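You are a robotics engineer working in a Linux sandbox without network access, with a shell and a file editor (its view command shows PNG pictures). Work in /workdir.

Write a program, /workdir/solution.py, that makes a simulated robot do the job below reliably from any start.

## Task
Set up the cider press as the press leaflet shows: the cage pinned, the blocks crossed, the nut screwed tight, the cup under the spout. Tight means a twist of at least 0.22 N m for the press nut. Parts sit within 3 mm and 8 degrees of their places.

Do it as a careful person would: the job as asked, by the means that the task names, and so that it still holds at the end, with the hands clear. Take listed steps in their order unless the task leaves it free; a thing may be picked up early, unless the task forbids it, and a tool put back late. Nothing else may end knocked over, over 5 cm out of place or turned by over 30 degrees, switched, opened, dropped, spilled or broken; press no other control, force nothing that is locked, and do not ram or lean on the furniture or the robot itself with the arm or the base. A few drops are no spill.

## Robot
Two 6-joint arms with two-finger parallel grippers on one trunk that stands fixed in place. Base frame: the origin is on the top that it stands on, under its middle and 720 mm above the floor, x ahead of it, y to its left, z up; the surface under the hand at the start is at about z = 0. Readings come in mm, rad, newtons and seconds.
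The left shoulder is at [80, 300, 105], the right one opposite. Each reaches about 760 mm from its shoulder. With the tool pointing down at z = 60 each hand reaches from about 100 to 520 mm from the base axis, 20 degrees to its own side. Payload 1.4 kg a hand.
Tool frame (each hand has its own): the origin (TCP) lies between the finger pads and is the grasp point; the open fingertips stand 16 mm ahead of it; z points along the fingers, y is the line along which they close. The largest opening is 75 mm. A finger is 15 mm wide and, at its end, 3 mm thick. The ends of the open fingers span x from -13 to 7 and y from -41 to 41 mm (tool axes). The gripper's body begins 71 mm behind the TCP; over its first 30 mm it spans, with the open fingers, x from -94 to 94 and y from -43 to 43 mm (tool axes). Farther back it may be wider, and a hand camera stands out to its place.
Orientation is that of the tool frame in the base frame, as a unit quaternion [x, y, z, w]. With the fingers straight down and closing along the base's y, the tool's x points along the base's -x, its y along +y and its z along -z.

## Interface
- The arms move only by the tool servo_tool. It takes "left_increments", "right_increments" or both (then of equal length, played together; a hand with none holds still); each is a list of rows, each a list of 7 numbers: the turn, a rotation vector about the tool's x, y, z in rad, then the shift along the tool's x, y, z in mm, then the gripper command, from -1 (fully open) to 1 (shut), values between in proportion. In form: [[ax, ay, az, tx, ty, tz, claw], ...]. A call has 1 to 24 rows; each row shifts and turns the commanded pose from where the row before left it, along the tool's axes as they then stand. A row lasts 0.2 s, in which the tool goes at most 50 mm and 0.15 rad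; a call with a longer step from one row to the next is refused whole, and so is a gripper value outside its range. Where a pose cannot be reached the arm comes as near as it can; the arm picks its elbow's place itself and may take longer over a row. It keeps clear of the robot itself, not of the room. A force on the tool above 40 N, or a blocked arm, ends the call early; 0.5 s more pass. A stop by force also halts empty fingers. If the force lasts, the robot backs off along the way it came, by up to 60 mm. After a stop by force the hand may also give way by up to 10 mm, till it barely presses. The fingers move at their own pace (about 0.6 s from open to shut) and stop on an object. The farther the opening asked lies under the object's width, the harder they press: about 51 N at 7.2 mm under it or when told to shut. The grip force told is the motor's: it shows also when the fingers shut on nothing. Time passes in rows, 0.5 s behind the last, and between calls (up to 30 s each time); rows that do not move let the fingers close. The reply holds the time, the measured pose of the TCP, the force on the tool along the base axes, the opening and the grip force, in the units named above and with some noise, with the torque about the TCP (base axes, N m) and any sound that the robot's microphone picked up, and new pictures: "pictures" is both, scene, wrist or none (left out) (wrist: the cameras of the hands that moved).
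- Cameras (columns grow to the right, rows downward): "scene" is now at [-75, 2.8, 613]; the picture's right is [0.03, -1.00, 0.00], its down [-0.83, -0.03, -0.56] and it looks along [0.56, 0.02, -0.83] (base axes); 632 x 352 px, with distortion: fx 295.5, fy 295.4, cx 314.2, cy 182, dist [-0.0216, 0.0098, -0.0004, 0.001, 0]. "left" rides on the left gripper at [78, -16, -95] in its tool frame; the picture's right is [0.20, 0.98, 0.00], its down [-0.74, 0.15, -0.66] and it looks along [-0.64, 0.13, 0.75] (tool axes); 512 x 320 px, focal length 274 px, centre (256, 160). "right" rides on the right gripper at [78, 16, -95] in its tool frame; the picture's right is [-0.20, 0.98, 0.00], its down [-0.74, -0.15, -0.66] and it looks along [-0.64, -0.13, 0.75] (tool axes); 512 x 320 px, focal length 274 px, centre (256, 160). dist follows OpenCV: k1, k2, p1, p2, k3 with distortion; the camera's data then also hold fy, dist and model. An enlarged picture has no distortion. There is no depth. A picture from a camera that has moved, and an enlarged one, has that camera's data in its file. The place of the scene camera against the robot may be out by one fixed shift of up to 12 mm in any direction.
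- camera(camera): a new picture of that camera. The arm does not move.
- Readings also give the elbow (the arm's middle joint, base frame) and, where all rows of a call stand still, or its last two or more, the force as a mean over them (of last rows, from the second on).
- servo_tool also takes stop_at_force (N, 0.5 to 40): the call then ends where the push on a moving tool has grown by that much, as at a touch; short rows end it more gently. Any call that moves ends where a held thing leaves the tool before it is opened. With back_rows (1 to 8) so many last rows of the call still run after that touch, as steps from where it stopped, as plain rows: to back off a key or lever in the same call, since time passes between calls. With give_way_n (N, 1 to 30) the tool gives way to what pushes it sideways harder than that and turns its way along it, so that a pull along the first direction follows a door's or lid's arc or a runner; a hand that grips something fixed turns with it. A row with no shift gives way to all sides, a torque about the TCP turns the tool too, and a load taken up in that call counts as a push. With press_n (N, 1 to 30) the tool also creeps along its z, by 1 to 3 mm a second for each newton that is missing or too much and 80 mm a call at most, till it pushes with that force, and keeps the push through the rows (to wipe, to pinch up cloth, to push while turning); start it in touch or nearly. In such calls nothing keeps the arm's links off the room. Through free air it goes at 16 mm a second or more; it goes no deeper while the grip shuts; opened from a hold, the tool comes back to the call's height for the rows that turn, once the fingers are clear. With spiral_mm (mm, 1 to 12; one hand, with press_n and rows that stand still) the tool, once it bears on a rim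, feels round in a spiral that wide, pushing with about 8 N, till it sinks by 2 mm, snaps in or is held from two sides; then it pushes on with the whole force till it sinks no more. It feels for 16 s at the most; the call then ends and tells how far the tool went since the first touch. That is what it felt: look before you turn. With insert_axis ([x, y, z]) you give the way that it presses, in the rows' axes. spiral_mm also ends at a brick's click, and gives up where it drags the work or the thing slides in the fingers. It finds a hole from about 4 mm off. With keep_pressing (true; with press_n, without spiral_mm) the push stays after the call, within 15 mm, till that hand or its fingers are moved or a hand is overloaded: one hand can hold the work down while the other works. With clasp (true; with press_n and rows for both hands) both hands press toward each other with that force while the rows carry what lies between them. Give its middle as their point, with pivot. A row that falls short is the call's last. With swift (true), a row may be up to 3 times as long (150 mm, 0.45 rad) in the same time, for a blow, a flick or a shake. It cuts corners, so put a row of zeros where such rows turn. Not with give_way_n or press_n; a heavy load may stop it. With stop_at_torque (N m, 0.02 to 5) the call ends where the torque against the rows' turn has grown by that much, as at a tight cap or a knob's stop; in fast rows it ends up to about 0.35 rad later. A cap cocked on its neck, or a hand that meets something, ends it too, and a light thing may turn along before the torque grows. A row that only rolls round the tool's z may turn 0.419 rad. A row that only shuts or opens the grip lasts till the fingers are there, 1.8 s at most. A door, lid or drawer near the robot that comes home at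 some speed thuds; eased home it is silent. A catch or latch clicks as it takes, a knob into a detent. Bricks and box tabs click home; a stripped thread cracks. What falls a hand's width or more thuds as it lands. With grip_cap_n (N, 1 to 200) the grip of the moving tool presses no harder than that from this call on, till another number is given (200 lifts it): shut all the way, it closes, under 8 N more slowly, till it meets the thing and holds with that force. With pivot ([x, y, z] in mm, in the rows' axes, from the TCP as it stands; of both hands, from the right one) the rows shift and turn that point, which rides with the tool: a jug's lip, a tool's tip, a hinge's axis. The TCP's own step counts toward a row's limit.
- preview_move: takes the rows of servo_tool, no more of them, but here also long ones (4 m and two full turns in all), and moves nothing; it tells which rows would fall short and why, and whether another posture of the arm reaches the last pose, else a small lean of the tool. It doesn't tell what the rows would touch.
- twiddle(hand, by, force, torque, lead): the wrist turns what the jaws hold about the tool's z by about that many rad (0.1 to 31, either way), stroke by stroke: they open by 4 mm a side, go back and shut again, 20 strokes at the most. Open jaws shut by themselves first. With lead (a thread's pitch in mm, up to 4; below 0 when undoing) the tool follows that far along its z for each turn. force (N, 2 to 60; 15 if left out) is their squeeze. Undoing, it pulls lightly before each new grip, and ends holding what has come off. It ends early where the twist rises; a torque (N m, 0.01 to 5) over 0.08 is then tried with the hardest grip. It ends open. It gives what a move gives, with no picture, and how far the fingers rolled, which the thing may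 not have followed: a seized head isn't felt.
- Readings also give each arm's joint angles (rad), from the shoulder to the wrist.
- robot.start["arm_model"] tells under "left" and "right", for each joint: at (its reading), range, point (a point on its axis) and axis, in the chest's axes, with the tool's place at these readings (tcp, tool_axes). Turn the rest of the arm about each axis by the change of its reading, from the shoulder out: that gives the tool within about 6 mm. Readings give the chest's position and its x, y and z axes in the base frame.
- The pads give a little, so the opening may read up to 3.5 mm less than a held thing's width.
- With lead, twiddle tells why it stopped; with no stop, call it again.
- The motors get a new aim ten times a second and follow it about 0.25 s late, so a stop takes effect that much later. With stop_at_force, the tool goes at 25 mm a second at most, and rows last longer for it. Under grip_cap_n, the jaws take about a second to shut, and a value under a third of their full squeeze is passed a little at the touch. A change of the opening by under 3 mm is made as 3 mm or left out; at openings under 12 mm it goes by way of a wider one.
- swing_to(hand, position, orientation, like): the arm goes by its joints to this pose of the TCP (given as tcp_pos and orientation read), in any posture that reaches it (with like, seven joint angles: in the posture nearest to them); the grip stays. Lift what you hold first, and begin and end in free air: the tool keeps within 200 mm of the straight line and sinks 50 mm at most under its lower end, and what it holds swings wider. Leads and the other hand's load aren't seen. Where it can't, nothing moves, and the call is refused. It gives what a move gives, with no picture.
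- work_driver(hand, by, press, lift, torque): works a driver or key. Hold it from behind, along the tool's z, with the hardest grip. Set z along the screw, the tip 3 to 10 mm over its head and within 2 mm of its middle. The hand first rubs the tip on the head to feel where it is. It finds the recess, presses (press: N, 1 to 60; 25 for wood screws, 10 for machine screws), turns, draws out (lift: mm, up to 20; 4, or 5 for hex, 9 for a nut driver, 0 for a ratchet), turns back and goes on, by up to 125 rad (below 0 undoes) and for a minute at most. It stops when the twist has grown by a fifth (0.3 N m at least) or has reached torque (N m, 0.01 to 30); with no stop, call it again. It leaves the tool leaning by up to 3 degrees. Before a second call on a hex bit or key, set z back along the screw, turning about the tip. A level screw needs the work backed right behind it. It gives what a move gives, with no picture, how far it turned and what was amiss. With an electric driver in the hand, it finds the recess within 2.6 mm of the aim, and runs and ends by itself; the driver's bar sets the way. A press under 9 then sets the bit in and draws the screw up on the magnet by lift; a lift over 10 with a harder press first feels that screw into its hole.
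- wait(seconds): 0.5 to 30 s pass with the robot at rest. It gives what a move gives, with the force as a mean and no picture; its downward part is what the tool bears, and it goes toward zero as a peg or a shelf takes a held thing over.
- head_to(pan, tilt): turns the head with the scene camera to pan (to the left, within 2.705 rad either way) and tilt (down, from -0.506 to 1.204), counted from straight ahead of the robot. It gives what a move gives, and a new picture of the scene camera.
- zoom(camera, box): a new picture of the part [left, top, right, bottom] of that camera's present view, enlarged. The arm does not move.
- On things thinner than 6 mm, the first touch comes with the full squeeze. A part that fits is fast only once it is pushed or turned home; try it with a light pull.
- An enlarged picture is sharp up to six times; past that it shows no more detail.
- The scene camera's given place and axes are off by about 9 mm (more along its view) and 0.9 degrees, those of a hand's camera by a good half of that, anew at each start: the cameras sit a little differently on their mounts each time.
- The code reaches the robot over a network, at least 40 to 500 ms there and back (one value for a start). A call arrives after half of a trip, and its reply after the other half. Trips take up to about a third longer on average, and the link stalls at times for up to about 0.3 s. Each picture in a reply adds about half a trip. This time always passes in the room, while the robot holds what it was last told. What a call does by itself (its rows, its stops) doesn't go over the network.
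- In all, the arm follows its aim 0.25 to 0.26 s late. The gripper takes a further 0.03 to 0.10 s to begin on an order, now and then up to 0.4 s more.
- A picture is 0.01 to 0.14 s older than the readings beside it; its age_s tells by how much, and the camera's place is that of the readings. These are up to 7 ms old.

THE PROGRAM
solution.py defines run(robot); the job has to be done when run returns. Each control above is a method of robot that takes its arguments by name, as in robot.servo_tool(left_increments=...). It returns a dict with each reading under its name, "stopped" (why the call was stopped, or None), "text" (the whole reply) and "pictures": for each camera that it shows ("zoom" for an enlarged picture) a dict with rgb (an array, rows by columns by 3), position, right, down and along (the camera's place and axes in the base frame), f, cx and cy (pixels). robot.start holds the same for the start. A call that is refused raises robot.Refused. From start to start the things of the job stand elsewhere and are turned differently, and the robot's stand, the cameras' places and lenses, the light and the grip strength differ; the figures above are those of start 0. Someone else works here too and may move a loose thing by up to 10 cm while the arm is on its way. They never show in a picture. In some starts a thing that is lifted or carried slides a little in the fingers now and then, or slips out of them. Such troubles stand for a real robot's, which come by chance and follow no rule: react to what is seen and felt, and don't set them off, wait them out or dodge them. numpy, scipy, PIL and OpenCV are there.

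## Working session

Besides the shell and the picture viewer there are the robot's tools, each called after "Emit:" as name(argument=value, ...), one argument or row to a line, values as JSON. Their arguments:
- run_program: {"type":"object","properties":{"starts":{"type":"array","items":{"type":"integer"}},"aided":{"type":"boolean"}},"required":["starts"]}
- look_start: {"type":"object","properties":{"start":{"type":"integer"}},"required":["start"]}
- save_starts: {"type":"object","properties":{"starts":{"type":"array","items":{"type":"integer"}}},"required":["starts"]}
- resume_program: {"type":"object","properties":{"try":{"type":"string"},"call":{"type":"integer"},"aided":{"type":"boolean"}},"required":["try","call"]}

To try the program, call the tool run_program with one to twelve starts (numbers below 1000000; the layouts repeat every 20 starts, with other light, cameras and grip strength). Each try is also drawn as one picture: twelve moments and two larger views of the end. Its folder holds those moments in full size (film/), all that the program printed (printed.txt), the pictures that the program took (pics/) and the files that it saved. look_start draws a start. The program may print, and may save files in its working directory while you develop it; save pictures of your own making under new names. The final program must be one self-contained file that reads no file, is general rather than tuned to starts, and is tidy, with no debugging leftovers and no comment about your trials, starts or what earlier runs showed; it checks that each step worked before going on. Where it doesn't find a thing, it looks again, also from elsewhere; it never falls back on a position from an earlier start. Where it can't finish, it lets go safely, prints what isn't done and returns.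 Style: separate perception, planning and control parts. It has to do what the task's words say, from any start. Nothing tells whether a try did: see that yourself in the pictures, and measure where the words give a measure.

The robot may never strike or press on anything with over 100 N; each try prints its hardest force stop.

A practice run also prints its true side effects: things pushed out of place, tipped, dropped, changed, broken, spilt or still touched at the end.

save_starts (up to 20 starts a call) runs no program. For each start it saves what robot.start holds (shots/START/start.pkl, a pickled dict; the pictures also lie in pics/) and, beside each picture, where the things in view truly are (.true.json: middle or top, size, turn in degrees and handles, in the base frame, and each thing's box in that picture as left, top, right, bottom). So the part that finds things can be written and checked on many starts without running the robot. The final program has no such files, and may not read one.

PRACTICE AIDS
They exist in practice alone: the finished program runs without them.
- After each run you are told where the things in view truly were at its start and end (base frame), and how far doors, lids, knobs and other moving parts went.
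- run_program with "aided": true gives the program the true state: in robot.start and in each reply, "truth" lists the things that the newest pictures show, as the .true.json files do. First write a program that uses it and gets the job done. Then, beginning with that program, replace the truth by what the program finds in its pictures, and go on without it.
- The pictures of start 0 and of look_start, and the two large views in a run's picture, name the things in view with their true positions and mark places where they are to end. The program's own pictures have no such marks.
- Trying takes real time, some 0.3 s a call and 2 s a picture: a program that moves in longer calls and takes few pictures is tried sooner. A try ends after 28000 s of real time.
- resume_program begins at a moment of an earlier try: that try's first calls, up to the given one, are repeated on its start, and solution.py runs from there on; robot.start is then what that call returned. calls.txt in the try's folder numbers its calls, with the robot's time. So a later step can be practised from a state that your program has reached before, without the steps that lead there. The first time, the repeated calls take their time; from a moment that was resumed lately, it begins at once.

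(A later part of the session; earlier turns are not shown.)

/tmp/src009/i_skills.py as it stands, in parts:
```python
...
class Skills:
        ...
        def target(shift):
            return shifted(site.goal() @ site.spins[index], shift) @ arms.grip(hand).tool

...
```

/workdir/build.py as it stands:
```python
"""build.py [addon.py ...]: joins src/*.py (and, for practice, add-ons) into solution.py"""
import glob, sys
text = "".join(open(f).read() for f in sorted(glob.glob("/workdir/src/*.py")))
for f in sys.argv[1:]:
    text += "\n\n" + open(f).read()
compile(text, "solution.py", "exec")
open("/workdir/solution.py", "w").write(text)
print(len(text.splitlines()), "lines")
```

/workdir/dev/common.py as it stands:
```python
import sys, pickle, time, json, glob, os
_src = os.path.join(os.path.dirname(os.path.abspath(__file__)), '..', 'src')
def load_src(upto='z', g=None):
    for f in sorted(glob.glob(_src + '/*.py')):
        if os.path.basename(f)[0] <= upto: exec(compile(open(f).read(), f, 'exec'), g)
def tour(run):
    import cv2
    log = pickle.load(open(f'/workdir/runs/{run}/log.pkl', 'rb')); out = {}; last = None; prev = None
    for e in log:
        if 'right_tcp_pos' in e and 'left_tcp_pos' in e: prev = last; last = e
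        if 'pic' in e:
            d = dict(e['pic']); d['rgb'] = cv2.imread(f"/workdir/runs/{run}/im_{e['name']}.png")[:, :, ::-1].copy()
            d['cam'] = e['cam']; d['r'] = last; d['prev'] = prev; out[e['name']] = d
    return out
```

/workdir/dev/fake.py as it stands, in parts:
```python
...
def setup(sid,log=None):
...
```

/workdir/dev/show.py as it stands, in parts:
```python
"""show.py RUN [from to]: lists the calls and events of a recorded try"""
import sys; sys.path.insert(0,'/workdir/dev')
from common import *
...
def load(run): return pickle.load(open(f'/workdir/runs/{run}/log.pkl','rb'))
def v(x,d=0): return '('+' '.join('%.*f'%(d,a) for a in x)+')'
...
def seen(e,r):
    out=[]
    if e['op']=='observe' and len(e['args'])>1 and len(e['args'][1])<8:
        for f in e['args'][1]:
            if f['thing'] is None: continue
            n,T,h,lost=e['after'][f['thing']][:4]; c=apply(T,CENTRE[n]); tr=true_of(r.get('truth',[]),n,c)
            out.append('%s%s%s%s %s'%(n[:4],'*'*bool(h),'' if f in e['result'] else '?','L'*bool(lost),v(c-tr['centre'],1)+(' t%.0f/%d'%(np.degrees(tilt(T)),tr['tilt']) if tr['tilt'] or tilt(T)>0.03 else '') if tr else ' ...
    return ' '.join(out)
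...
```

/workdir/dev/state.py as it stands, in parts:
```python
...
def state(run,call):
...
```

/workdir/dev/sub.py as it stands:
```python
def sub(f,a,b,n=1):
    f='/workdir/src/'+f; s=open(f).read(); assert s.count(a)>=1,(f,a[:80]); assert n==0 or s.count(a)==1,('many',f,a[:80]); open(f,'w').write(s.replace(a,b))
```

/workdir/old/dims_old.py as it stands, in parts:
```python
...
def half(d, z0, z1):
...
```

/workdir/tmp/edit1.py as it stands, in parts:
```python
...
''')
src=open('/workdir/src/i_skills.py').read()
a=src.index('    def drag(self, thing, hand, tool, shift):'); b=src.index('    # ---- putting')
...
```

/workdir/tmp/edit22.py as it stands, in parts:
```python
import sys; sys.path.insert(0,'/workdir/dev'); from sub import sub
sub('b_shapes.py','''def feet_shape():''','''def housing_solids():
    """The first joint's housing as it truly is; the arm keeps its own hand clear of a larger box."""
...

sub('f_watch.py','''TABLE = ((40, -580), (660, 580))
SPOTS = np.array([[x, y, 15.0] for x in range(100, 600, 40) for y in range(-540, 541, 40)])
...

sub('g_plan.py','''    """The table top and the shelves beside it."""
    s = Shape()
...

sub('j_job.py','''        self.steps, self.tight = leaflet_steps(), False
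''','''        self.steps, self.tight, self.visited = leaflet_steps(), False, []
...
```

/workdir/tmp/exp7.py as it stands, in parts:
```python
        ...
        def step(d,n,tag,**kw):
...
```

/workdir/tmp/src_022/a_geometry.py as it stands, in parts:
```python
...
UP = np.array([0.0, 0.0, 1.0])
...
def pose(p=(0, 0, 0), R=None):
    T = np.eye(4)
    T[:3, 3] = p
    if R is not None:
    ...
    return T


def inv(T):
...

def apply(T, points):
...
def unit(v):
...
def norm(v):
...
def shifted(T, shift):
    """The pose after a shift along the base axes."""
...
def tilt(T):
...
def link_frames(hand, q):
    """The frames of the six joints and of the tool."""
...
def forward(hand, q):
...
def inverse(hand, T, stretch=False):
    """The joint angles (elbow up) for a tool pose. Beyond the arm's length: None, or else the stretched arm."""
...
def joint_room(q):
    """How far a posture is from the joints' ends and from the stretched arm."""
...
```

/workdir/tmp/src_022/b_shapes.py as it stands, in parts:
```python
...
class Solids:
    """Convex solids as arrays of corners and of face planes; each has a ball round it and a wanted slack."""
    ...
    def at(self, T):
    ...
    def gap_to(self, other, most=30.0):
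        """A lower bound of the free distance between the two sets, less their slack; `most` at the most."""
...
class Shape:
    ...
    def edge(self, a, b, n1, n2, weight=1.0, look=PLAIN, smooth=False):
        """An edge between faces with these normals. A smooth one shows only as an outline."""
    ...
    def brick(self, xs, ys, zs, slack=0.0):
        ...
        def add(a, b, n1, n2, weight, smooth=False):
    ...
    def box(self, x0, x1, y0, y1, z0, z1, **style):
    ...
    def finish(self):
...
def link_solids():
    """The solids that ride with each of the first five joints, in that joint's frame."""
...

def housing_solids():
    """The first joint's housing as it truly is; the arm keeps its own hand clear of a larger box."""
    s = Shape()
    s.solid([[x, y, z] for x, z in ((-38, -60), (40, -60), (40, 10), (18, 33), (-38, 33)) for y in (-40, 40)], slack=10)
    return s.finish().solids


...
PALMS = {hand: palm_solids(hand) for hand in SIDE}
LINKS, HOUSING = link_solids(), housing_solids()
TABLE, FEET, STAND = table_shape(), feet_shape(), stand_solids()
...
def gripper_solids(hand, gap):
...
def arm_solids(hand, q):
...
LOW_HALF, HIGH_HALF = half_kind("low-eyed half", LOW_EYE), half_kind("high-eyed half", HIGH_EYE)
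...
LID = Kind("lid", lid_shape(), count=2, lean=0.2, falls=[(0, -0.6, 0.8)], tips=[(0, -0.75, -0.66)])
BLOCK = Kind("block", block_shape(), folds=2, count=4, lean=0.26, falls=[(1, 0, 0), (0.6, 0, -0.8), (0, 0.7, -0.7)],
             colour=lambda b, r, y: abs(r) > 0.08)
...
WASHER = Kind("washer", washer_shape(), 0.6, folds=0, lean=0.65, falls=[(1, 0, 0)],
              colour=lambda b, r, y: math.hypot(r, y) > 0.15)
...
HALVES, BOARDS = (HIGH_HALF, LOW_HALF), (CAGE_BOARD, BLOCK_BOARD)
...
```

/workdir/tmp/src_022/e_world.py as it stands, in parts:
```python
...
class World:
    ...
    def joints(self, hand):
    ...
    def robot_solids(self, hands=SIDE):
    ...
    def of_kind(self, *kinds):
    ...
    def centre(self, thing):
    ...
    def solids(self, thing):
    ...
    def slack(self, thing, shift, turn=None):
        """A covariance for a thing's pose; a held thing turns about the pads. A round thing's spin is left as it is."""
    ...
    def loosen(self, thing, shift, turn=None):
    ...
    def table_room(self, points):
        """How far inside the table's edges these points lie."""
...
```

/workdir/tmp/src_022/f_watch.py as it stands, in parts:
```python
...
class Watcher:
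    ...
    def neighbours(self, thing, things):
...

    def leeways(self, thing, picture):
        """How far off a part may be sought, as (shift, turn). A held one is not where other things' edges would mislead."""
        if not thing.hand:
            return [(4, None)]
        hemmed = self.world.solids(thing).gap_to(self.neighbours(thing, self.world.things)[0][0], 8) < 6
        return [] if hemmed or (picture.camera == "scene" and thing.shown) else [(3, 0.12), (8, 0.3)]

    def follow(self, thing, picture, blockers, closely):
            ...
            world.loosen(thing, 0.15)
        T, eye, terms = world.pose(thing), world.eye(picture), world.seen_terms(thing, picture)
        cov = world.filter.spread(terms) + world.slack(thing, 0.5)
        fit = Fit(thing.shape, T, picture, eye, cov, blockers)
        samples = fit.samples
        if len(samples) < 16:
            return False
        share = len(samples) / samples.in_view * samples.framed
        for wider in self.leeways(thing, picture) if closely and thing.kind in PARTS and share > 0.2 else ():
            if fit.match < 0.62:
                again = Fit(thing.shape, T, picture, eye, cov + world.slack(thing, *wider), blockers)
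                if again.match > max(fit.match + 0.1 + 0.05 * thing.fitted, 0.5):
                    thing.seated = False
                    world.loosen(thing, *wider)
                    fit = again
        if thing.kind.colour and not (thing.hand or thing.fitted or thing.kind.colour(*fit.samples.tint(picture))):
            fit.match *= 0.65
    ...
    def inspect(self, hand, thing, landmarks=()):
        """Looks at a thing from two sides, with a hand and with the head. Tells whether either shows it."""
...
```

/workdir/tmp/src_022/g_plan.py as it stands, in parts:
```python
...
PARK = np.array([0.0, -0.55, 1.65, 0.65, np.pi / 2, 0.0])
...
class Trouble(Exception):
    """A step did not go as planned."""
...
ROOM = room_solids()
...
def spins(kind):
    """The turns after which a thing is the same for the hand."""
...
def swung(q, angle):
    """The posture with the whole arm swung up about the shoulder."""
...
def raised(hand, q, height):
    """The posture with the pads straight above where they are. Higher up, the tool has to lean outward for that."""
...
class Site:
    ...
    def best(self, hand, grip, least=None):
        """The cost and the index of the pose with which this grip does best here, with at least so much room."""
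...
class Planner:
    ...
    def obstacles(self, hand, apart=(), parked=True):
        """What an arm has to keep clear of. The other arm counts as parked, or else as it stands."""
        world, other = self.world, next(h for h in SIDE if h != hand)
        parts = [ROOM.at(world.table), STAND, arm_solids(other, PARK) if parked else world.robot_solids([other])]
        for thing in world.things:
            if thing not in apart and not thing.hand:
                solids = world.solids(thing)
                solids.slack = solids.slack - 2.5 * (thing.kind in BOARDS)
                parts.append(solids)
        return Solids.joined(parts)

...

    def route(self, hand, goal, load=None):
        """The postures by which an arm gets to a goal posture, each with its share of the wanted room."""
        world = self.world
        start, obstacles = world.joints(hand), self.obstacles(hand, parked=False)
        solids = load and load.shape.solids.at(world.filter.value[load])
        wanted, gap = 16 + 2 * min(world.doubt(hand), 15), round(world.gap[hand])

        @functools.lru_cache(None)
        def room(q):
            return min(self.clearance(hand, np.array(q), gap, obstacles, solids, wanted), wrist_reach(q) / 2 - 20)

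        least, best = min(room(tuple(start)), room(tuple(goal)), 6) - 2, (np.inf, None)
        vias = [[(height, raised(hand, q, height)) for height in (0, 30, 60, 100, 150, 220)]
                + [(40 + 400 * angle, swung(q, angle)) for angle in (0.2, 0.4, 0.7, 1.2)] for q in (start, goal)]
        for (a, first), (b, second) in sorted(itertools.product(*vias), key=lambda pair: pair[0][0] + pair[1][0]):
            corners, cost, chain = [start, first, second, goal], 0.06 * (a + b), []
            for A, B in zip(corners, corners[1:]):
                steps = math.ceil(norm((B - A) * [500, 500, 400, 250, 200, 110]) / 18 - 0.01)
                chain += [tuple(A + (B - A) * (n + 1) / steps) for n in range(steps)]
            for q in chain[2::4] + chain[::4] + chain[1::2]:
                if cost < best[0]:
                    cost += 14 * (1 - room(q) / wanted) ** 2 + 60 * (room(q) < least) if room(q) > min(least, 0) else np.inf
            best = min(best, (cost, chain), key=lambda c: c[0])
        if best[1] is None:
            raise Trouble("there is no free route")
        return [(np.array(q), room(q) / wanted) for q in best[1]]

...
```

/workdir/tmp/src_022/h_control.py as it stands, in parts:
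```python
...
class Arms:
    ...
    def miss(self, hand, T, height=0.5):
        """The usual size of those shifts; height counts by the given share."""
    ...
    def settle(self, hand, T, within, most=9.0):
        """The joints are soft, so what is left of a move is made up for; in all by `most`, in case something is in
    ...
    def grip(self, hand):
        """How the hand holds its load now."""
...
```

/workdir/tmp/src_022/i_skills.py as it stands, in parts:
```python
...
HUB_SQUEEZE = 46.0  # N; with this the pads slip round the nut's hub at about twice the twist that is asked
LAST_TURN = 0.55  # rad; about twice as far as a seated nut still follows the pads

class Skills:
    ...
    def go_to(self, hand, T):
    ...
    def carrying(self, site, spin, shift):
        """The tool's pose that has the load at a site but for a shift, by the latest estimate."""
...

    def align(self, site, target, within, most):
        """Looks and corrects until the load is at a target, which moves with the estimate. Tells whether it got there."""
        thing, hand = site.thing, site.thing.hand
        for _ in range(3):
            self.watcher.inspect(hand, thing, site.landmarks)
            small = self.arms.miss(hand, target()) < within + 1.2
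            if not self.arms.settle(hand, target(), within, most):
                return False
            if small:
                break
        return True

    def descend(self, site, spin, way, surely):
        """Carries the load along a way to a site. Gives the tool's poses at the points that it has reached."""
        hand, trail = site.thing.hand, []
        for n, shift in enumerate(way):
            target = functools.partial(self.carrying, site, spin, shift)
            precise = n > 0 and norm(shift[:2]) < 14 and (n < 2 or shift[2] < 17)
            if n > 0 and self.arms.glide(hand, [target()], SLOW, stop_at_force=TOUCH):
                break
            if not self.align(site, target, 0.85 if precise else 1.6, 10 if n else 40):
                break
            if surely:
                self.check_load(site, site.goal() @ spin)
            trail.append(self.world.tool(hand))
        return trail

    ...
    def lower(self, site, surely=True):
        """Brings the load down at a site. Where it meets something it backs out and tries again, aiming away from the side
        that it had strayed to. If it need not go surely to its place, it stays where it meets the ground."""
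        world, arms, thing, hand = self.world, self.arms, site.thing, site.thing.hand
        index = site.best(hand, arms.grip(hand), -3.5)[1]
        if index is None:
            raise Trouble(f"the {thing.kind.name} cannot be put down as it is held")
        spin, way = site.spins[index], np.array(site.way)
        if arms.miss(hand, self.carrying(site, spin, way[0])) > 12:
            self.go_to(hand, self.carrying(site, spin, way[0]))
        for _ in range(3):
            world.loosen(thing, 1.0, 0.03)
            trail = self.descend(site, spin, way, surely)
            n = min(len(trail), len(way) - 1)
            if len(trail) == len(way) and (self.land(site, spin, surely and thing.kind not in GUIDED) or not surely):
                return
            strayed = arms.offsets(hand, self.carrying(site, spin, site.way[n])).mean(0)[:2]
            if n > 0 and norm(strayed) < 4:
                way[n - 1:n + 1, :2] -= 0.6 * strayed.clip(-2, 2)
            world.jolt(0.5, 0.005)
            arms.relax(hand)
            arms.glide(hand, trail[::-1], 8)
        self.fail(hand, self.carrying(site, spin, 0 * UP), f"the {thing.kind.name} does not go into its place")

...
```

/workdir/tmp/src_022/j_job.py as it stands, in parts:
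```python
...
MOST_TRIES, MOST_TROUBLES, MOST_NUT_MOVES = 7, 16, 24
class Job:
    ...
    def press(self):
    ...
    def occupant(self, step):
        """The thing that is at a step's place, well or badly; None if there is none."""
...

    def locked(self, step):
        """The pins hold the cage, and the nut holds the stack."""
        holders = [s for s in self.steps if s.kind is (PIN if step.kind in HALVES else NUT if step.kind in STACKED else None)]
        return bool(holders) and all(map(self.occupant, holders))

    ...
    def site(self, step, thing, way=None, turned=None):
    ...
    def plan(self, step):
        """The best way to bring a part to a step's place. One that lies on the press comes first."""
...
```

```bash
cd /workdir/dev; export OMP_NUM_THREADS=1 OPENBLAS_NUM_THREADS=1; cat > /workdir/tmp/edit23.py <<'EOF'
import sys; sys.path.insert(0,'/workdir/dev')
from sub import sub
sub('b_shapes.py','''def housing_solids():
    """The first joint's housing as it truly is; the arm keeps its own hand clear of a larger box."""
    s = Shape()
''','''def shoulder_solids():
    """The box round the first joint that the robot does not let the other hand into."""
    s = Shape()
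    s.brick((-38, 55), (-42, 42), (-60, 36), slack=11)
    return s.finish().solids


def housing_solids():
    """The first joint's housing as it truly is."""
    s = Shape()
''')
sub('b_shapes.py','LINKS, HOUSING = link_solids(), housing_solids()','LINKS, SHOULDER, HOUSING = link_solids(), shoulder_solids(), housing_solids()')
sub('g_plan.py','''        parts = [ROOM.at(world.table), STAND, arm_solids(other, PARK) if parked else world.robot_solids([other])]
''','''        parts = [ROOM.at(world.table), STAND, SHOULDER.at(link_frames(other, PARK)[0]),
                 arm_solids(other, PARK) if parked else world.robot_solids([other])]
''')
sub('f_watch.py','''    def leeways(self, thing, picture):
        """How far off a part may be sought, as (shift, turn). A held one is not where other things' edges would mislead."""
        if not thing.hand:
            return [(4, None)]
        hemmed = self.world.solids(thing).gap_to(self.neighbours(thing, self.world.things)[0][0], 8) < 6
        return [] if hemmed or (picture.camera == "scene" and thing.shown) else [(3, 0.12), (8, 0.3)]
''','''    def leeways(self, thing, picture, samples):
        """How far off a part may be sought, as (shift, turn). Among other things, whose edges would mislead, a held one
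        is only sought tipped, and only if its own hand sees much of it."""
        if not thing.hand:
            return [(4, None)]
        if self.world.solids(thing).gap_to(self.neighbours(thing, self.world.things)[0][0], 8) < 6:
            return [(0.5, 0.2)] if picture.camera == thing.hand and len(samples) > 150 else []
        return [] if picture.camera == "scene" and thing.shown else [(3, 0.12), (8, 0.3)]
''')
sub('f_watch.py','self.leeways(thing, picture) if','self.leeways(thing, picture, samples) if')
sub('i_skills.py','''    def align(self, site, target, within, most):
        """Looks and corrects until the load is at a target, which moves with the estimate. Tells whether it got there."""
        thing, hand = site.thing, site.thing.hand
        for _ in range(3):
            self.watcher.inspect(hand, thing, site.landmarks)
            small = self.arms.miss(hand, target()) < within + 1.2
            if not self.arms.settle(hand, target(), within, most):
                return False
''','''    def align(self, site, target, within, free):
        """Looks and corrects until the load is at a target, which moves with the estimate. Tells whether it got there.
        Unless it is in free air, a load that has tipped in the fingers has caught on something."""
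        thing, hand = site.thing, site.thing.hand
        held = self.arms.grip(hand).tool
        for _ in range(3):
            self.watcher.inspect(hand, thing, site.landmarks)
            small = self.arms.miss(hand, target()) < within + 1.2
            caught = not free and tilt(self.arms.grip(hand).tool @ inv(held)) > MOST_TIPPING
            if caught or not self.arms.settle(hand, target(), within, 40 if free else 10):
                return False
''')
sub('i_skills.py','0.85 if precise else 1.6, 10 if n else 40)','0.85 if precise else 1.6, free=n == 0)')
sub('i_skills.py','''LAST_TURN = 0.55 ''','''MOST_TIPPING = 0.12  # rad; of a load in the fingers, on its way into its place
LAST_TURN = 0.55 ''')
sub('i_skills.py','''        index = site.best(hand, arms.grip(hand), -3.5)[1]
        if index is None:
            raise Trouble(f"the {thing.kind.name} cannot be put down as it is held")
        spin, way = site.spins[index], np.array(site.way)
        if arms.miss(hand, self.carrying(site, spin, way[0])) > 12:
            self.go_to(hand, self.carrying(site, spin, way[0]))
        for _ in range(3):
            world.loosen(thing, 1.0, 0.03)
''','''        way = np.array(site.way)
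        for _ in range(3):
            index = site.best(hand, arms.grip(hand), -3.5)[1]
            if index is None:
                raise Trouble(f"the {thing.kind.name} cannot be put down as it is held")
            spin = site.spins[index]
            if arms.miss(hand, self.carrying(site, spin, way[0])) > 12:
                self.go_to(hand, self.carrying(site, spin, way[0]))
            world.loosen(thing, 1.0, 0.03)
''')
sub('j_job.py','''    def locked(self, step):
        """The pins hold the cage, and the nut holds the stack."""
        holders =''','''    def pushed_off(self, step):
        """Tells whether the middle of a cage half is too far off, while no block is yet in the way of putting it right."""
        if step.kind not in HALVES or not (half := self.occupant(step)) or any(self.occupant(s) for s in self.steps if s.kind is BLOCK):
            return False
        return norm((self.world.centre(half) - apply(self.world.pose(self.press()) @ step.place, half.shape.centre))[:2]) > 2.4

    def locked(self, step):
        """The pins hold the cage, and the nut holds the stack."""
        holders =''')
sub('j_job.py','return bool(holders) and all(map(self.occupant, holders))','return bool(holders) and all(map(self.occupant, holders)) and not self.pushed_off(step)')
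EOF
python3 /workdir/tmp/edit23.py; grep -n "def tilt" -A4 ../src/a_geometry.py; grep -n "align(" ../src/*.py; python3 show.py 022_start15 | head -30
```

```text
111:def tilt(T):
112-    return math.acos(np.clip(T[2, 2], -1, 1))
113-
114-
115-def facing_down(direction):
../src/i_skills.py:150:    def align(self, site, target, within, free):
../src/i_skills.py:173:            if not self.align(site, target, 0.85 if precise else 1.6, free=n == 0):
 0>begin  23>make_room  23>take block right 3.6 via 32>lower 
45>do low-eyed cage half 45>take low-eyed half left 1.8 57>lower  58!lower low-eyed half slipped out of fingers 58>recover  69>make_room 
69>do low-eyed cage half 69>look_again low-eyed half 69>look_for low-eyed half 107!do no low-eyed half is found within reach 107>recover  117>make_room  117>look_again low-eyed half 117>look_for low-eyed half
152>do low-eyed cage half 152>look_again low-eyed half 152>look_for low-eyed half 193!do no low-eyed half is found within reach 193>recover  203>make_room 
203>do low-eyed cage half 203>look_again low-eyed half 203>look_for low-eyed half 235!do no low-eyed half is found within reach 235>recover  245>make_room  245>look_again low-eyed half 245>look_for low-eyed half
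283>do low-eyed cage half 283>look_again low-eyed half 283>look_for low-eyed half 322!do no low-eyed half is found within reach 322>recover  332>make_room 
332>do low-eyed cage half 332>look_again low-eyed half 332>look_for low-eyed half 368!do no low-eyed half is found within reach 368>recover  378>make_room 
378>do low-eyed cage half 378>look_again low-eyed half 378>look_for low-eyed half 417!do no low-eyed half is found within reach 417>recover  427>leave 
```

```bash
cd /workdir/dev; export OMP_NUM_THREADS=1 OPENBLAS_NUM_THREADS=1; python3 show.py 022_start15 52 59 | cut -c1-220; cat > slips.py <<'EOF'
from show import *
import glob
for f in sorted(glob.glob('/workdir/runs/0[12][0-5]_*/log.pkl')):
    run=f.split('/')[-2]
    if run[:3] not in('014','015','020','021','022'): continue
    LOG,EV=load(run); seen=set()
    for e in EV:
        if e['tag'][0]=='!' and 'slipped' in e['label'] and e['call'] not in seen:
            seen.add(e['call']); i=e['call']; n,kw,r=LOG[i]; h='left' if 'left_increments' in kw else 'right'
            p=next(c[2] for c in LOG[i-1::-1] if h+'_tcp_pos' in c[2])
            print(run[:3],run[9:],e['tag'],e['label'].split(' slipped')[0],h[0],v(p[h+'_tcp_pos']),v(r[h+'_tcp_pos']),len(kw[h+'_increments']))
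EOF
python3 slips.py
```

```text
 52 camera low- (-0.3 1.2 -0.5) t7/7
 53 t87 l n2 d5.7 (435.8 465.8 110.0) F(0 0 0) g26.4 
 54 t89 l n7 d22.0 (433.9 463.4 88.0) F(1 0 1) g26.4 stop_at_f=18.0 
 55 t90 l n1 d0.0 (434.0 464.0 87.1) F(0 1 1) g10.2 grip_cap_=200.0 
 56 t92 l n6 d35.2 (433.9 465.2 113.9) F(3 2 -2) g10.2 stop_at_f=None 
 57 camera low-* (-0.6 2.4 0.3) t7/8
 57>lower 
 58 t94 l n21 d504.0 (456.8 404.9 184.0) F(-0 0 0) g0.0 STOP stopped in row 6 (left hand): the held thing left the tool; the commanded pose is now the heard: thud 
 58!lower low-eyed half slipped out of fingers
 58>recover 
 58>withdraw left
 59 t96 l n6 d34.7 (456.8 404.5 216.5) F(-6 -3 -5) g0.0 
 59>withdraw right

014 41 !take the low-eyed half l (318 473 84) (320 475 116) 6
014 41 !lower the washer r (164 75 43) (278 -28 184) 16
014 45 !lower the washer r (303 46 47) (330 -16 154) 14
014 53 !lower the plate r (522 -150 38) (489 -133 143) 17
014 63 !lower the nut r (174 -444 50) (266 -386 118) 22
015 3 !take the pin r (302 153 81) (302 154 127) 10
015 3 !take the block r (441 -387 33) (440 -388 59) 6
015 4 !take the pin l (288 160 82) (288 161 135) 10
015 4 !lower the nut r (449 -463 58) (454 -363 129) 22
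015 43 !take the pin r (249 154 81) (250 154 121) 10
015 67 !take the washer r (256 6 20) (256 5 46) 6
020 84 !land the high-eyed half l (295 11 113) (296 10 101) 9
020 89 !lower the washer r (514 23 36) (448 -26 183) 18
020 98 !take the block r (326 -414 37) (325 -413 63) 6
020 99 !lower the low-eyed half l (410 452 113) (448 385 191) 21
020 99 !lower the nut r (436 -516 62) (452 -450 110) 21
021 87 !take the cup r (444 16 43) (446 14 76) 6
021 95 !lower the plate r (269 -345 48) (291 -328 138) 14
021 95 !lower the washer l (204 329 55) (301 229 72) 20
021 99 !take the lid r (356 -513 47) (356 -513 71) 6
022 15 !lower the low-eyed half l (434 465 114) (457 405 184) 21
022 62 !lower the washer l (250 368 49) (323 291 115) 21
022 65 !take the block r (329 -439 39) (328 -436 65) 6
022 70 !lower the high-eyed half r (297 18 114) (307 31 235) 21
022 70 !lower the nut r (472 -456 59) (476 -390 110) 22
022 85 !lower the block r (340 -334 56) (344 -332 147) 13
```

```bash
cd /workdir/dev; export OMP_NUM_THREADS=1 OPENBLAS_NUM_THREADS=1; cat > edge.py <<'EOF'
"""edge.py: routes of loads from the table's edges"""
exec(open('/workdir/dev/fake.py').read().split("if __name__")[0])
for sid in map(int,sys.argv[1:]):
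    R,J=setup(sid); W=J.world; P=J.planner; rt=P.route; out=[]
    def route(hand,goal,load=None):
        t=time.process_time(); r=rt(hand,goal,load)
        if load:
            Ts=[forward(hand,q)@W.filter.value[load] for q in [W.joints(hand)]+[q for q,_ in r]]
            hs=np.array([(apply(T,load.shape.hull)[:,2].min(),W.table_room(apply(T,load.shape.centre))) for T in Ts])
            if hs[:,1].min()<190: out.append('%s r%.0f x%.0f m%.2f n%d t%.1f'%(load.kind.name[:4],hs[0,1],(hs[:,0].clip(max=150)-0.6*hs[:,1]).max(),min(s for _,s in r[3:-3] or r),len(r),time.process_time()-t))
        return r
    P.route=route; MOST_TROUBLES=1
    try: J.run()
    except AssertionError: pass
    print(sid,' | '.join(out),flush=True)
EOF
(timeout 500 python3 edge.py 15 19 > /workdir/tmp/e1.txt &  timeout 500 python3 edge.py 4 13 > /workdir/tmp/e2.txt; wait); cat /workdir/tmp/e1.txt /workdir/tmp/e2.txt
```

```text
Trouble: no lid is found within reach.
Not done: the near lid, the left lower block, the right lower block, the far upper block, the near upper block, the thrust plate, the washer, the press nut, the cup.
15 low- r103 x38 m0.89 n55 t0.1 | lid r189 x-13 m0.70 n39 t0.2
19 low- r99 x41 m1.00 n48 t0.2 | lid r165 x-29 m0.70 n38 t0.2 | lid r180 x43 m0.75 n53 t0.4 | plat r181 x43 m0.63 n36 t0.3 | wash r138 x-17 m1.00 n68 t0.1 | nut r158 x-23 m1.00 n39 t0.1
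The press is set up.
4 low- r103 x67 m0.97 n70 t0.1 | lid r162 x-27 m0.73 n80 t0.8
Trouble: no low-eyed half is found within reach.
Not done: the low-eyed cage half, the high-eyed cage half, the far locking pin, the locking pin by the spout, the far lid, the near lid, the left lower block, the right lower block, the far upper block, the near upper block, the thrust plate, the washer, the press nut, the cup.
13 
```

```bash
cd /workdir/dev; export OMP_NUM_THREADS=1 OPENBLAS_NUM_THREADS=1; sed -n 1,8p fake.py; cat common.py | head -30; cat > tmpq.py <<'EOF'
exec(open('/workdir/dev/fake.py').read().split("if __name__")[0])
np.set_printoptions(precision=0,suppress=True)
for sid,kind in ((15,LID),(13,LOW_HALF)):
    R,J=setup(sid); print(sid,[(J.world.centre(t),round(J.world.table_room(J.world.centre(t)))) for t in J.world.of_kind(kind)], J.world.table[:3,3])
EOF
python3 tmpq.py
```

```text
"""fake.py starts..: runs the job on a kinematic stand-in, where the estimate is the truth"""
import sys; sys.path.insert(0,'/workdir/dev')
from common import *
load_src('z', globals())
np.set_printoptions(precision=2, suppress=True, linewidth=170)
BY={k.name:k for k in KINDS}
class Refused(Exception): pass
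class Fake:
import sys, pickle, time, json, glob, os
_src = os.path.join(os.path.dirname(os.path.abspath(__file__)), '..', 'src')
def load_src(upto='z', g=None):
    for f in sorted(glob.glob(_src + '/*.py')):
        if os.path.basename(f)[0] <= upto: exec(compile(open(f).read(), f, 'exec'), g)
def tour(run):
    import cv2
    log = pickle.load(open(f'/workdir/runs/{run}/log.pkl', 'rb')); out = {}; last = None; prev = None
    for e in log:
        if 'right_tcp_pos' in e and 'left_tcp_pos' in e: prev = last; last = e
        if 'pic' in e:
            d = dict(e['pic']); d['rgb'] = cv2.imread(f"/workdir/runs/{run}/im_{e['name']}.png")[:, :, ::-1].copy()
            d['cam'] = e['cam']; d['r'] = last; d['prev'] = prev; out[e['name']] = d
    return out
15 [(array([ 384., -480.,   25.]), 189)] [319. -69.   0.]
13 [] [318. -69.   0.]
```

```bash
cd /workdir/dev; export OMP_NUM_THREADS=1 OPENBLAS_NUM_THREADS=1; cat > /workdir/tmp/edit23b.py <<'EOF'
import sys; sys.path.insert(0,'/workdir/dev')
from sub import sub
sub('g_plan.py','''    def route(self, hand, goal, load=None):
''','''    def exposure(self, hand, q, load):
        """By how much a load is higher than it should be carried so near the table's edge."""
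        T = forward(hand, q) @ self.world.filter.value[load]
        height = min(apply(T, load.shape.hull)[:, 2].min(), 150)
        return max(height - 0.5 * self.world.table_room(apply(T, load.shape.centre)), 0)

    def vias(self, hand, q, load):
        """The postures by which an arm may leave or reach this one, each with the length of its detour."""
        found = [(height, raised(hand, q, height)) for height in (0, 30, 60, 100, 150, 220)]
        found += [(40 + 400 * angle, swung(q, angle)) for angle in (0.2, 0.4, 0.7, 1.2)]
        tool = forward(hand, q)
        if load and self.world.table_room(tool[:3, 3]) < 230:
            inward = unit((self.world.table - tool)[:3, 3] * [1, 1, 0])
            for length, height in itertools.product((70, 140), (5, 35, 70)):
                posture = inverse(hand, shifted(tool, length * inward + height * UP))
                found += [(height, posture)] if joint_room(posture) > 0.1 else []
        return found

    def route(self, hand, goal, load=None):
''')
sub('g_plan.py','''        least, best = min(room(tuple(start)), room(tuple(goal)), 6) - 2, (np.inf, None)
        vias = [[(height, raised(hand, q, height)) for height in (0, 30, 60, 100, 150, 220)]
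                + [(40 + 400 * angle, swung(q, angle)) for angle in (0.2, 0.4, 0.7, 1.2)] for q in (start, goal)]
        for (a, first), (b, second) in sorted(itertools.product(*vias), key=lambda pair: pair[0][0] + pair[1][0]):
''','''        least, best = min(room(tuple(start)), room(tuple(goal)), 6) - 2, (np.inf, None)
        pairs = itertools.product(self.vias(hand, start, load), self.vias(hand, goal, load))
        for (a, first), (b, second) in sorted(pairs, key=lambda pair: pair[0][0] + pair[1][0]):
''')
sub('g_plan.py','''if room(q) > min(least, 0) else np.inf
''','''if room(q) > min(least, 0) else np.inf
                    cost += 0.03 * self.exposure(hand, np.array(q), load) if load else 0
''')
EOF
python3 /workdir/tmp/edit23b.py; grep -n "def joint_room" -A4 ../src/a_geometry.py; (timeout 500 python3 edge.py 15 19 > /workdir/tmp/e1.txt &  timeout 500 python3 edge.py 4 9 > /workdir/tmp/e2.txt; wait); cat /workdir/tmp/e1.txt /workdir/tmp/e2.txt | grep -v "^Not"
```

```text
181:def joint_room(q):
182-    """How far a posture is from the joints' ends and from the stretched arm."""
183-    if q is None:
184-        return -1.0
185-    return min((q - JOINT_LOW).min(), (JOINT_HIGH - q).min(), 0.84 - 0.87 * math.cos(q[2] - FOREARM_BEND))
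Trouble: no lid is found within reach.
15 low- r103 x-22 m1.00 n56 t0.3 | lid r189 x-43 m0.69 n35 t0.3
19 low- r99 x-19 m0.67 n47 t0.3 | lid r165 x-29 m0.70 n38 t0.3 | lid r180 x32 m0.64 n58 t0.7 | plat r181 x4 m0.50 n37 t0.5 | wash r138 x-17 m1.00 n68 t0.1 | nut r158 x-23 m1.00 n39 t0.1
The press is set up.
4 low- r103 x-32 m0.72 n79 t0.3 | lid r162 x-27 m0.73 n80 t1.1
The press is set up.
9 low- r106 x-5 m0.62 n59 t0.4
```

```bash
cd /workdir/dev; export OMP_NUM_THREADS=1 OPENBLAS_NUM_THREADS=1; python3 - <<'EOF'
import sys; sys.path.insert(0,'/workdir/dev')
from sub import sub
sub('g_plan.py','max(height - 0.5 * self.world.table_room','max(height - 0.6 * self.world.table_room')
EOF
cat > tmpq.py <<'EOF'
from state import *
def pick(S,k): return Solids(S.corners[k],S.planes[k],S.centres[k],S.radii[k],0*S.slack[k])
for run in ('022_start85','022_start65'):
    LOG,EV=pickle.load(open(f'/workdir/runs/{run}/log.pkl','rb'))
    c=next(e['call'] for e in EV if e['tag']=='>do' and 'washer' in e['label'])
    R,J,_,_=state(run,c); W=J.world; step=J.steps[11]; t=time.process_time(); p=J.plan(step)
    print(run,c,W.centre(W.of_kind(WASHER)[0]),p and (p.hand,round(p.cost,2),p.spot is not None),'%.1fs'%(time.process_time()-t))
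    if p:
        T=W.pose(p.thing)@p.spin@p.grip.tool; o='left' if p.hand=='right' else 'right'
        print(' gap',pick(gripper_solids(p.hand,51).at(T),slice(None)).gap_to(pick(LINKS[0].at(link_frames(o,PARK)[0]),slice(None)),100),'lean',np.degrees(np.arccos(-T[2,2])))
EOF
python3 tmpq.py; (timeout 550 python3 fake.py 0 8 > /workdir/tmp/e1.txt &  timeout 550 python3 fake.py 10 12 > /workdir/tmp/e2.txt; wait); cat /workdir/tmp/e1.txt /workdir/tmp/e2.txt | cut -c1-260
```

```text
022_start85 558 [177.24 271.84   6.08] ('left', np.float64(3.08), True) 1.8s
 gap 100.0 lean 0.271851915803936
022_start65 569 [177.56 272.37   5.58] ('left', np.float64(3.1), True) 1.9s
 gap 100.0 lean 0.4597113259019359
The press is set up.
0 clock 852 calls 289 pics 279 cpu 21 vl vl vr vr bloc:r2.9 stir r0.45 stir r0.45 r60 l103 r77 l103 r77 l103 r77 cup:l4.9 via cup:l3.2
The press is set up.
8 clock 959 calls 333 pics 317 cpu 43 vl vl vr vr low-:l4.6 via high:l2.5 via bloc:r3.5 via bloc:r3.5 via bloc:r3.2 vl stir r0.45 stir r0.45 r69 l60 r103 l60 r103 l60 r103 r43
The press is set up.
10 clock 931 calls 329 pics 316 cpu 41 vl vl vr vr high:l2.5 via bloc:r3.6 via bloc:r3.5 via bloc:r3.2 plat:l4.8 via stir r0.45 stir r0.45 r34 l60 r95 l60 r103 r43 l60 r103 l69 cup:l2.6
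The press is set up.
12 clock 957 calls 337 pics 320 cpu 43 vl vl vr vr high:l2.5 via bloc:r3.6 via bloc:r3.5 via bloc:r4.6 via plat:r3.1 via stir r0.45 stir r0.45 r69 l60 r103 l60 r103 l60 r103 r43
```

```bash
cd /workdir; cp -r src tmp/src_023; python3 build.py dev/rec.py
```

```text
3156 lines
```

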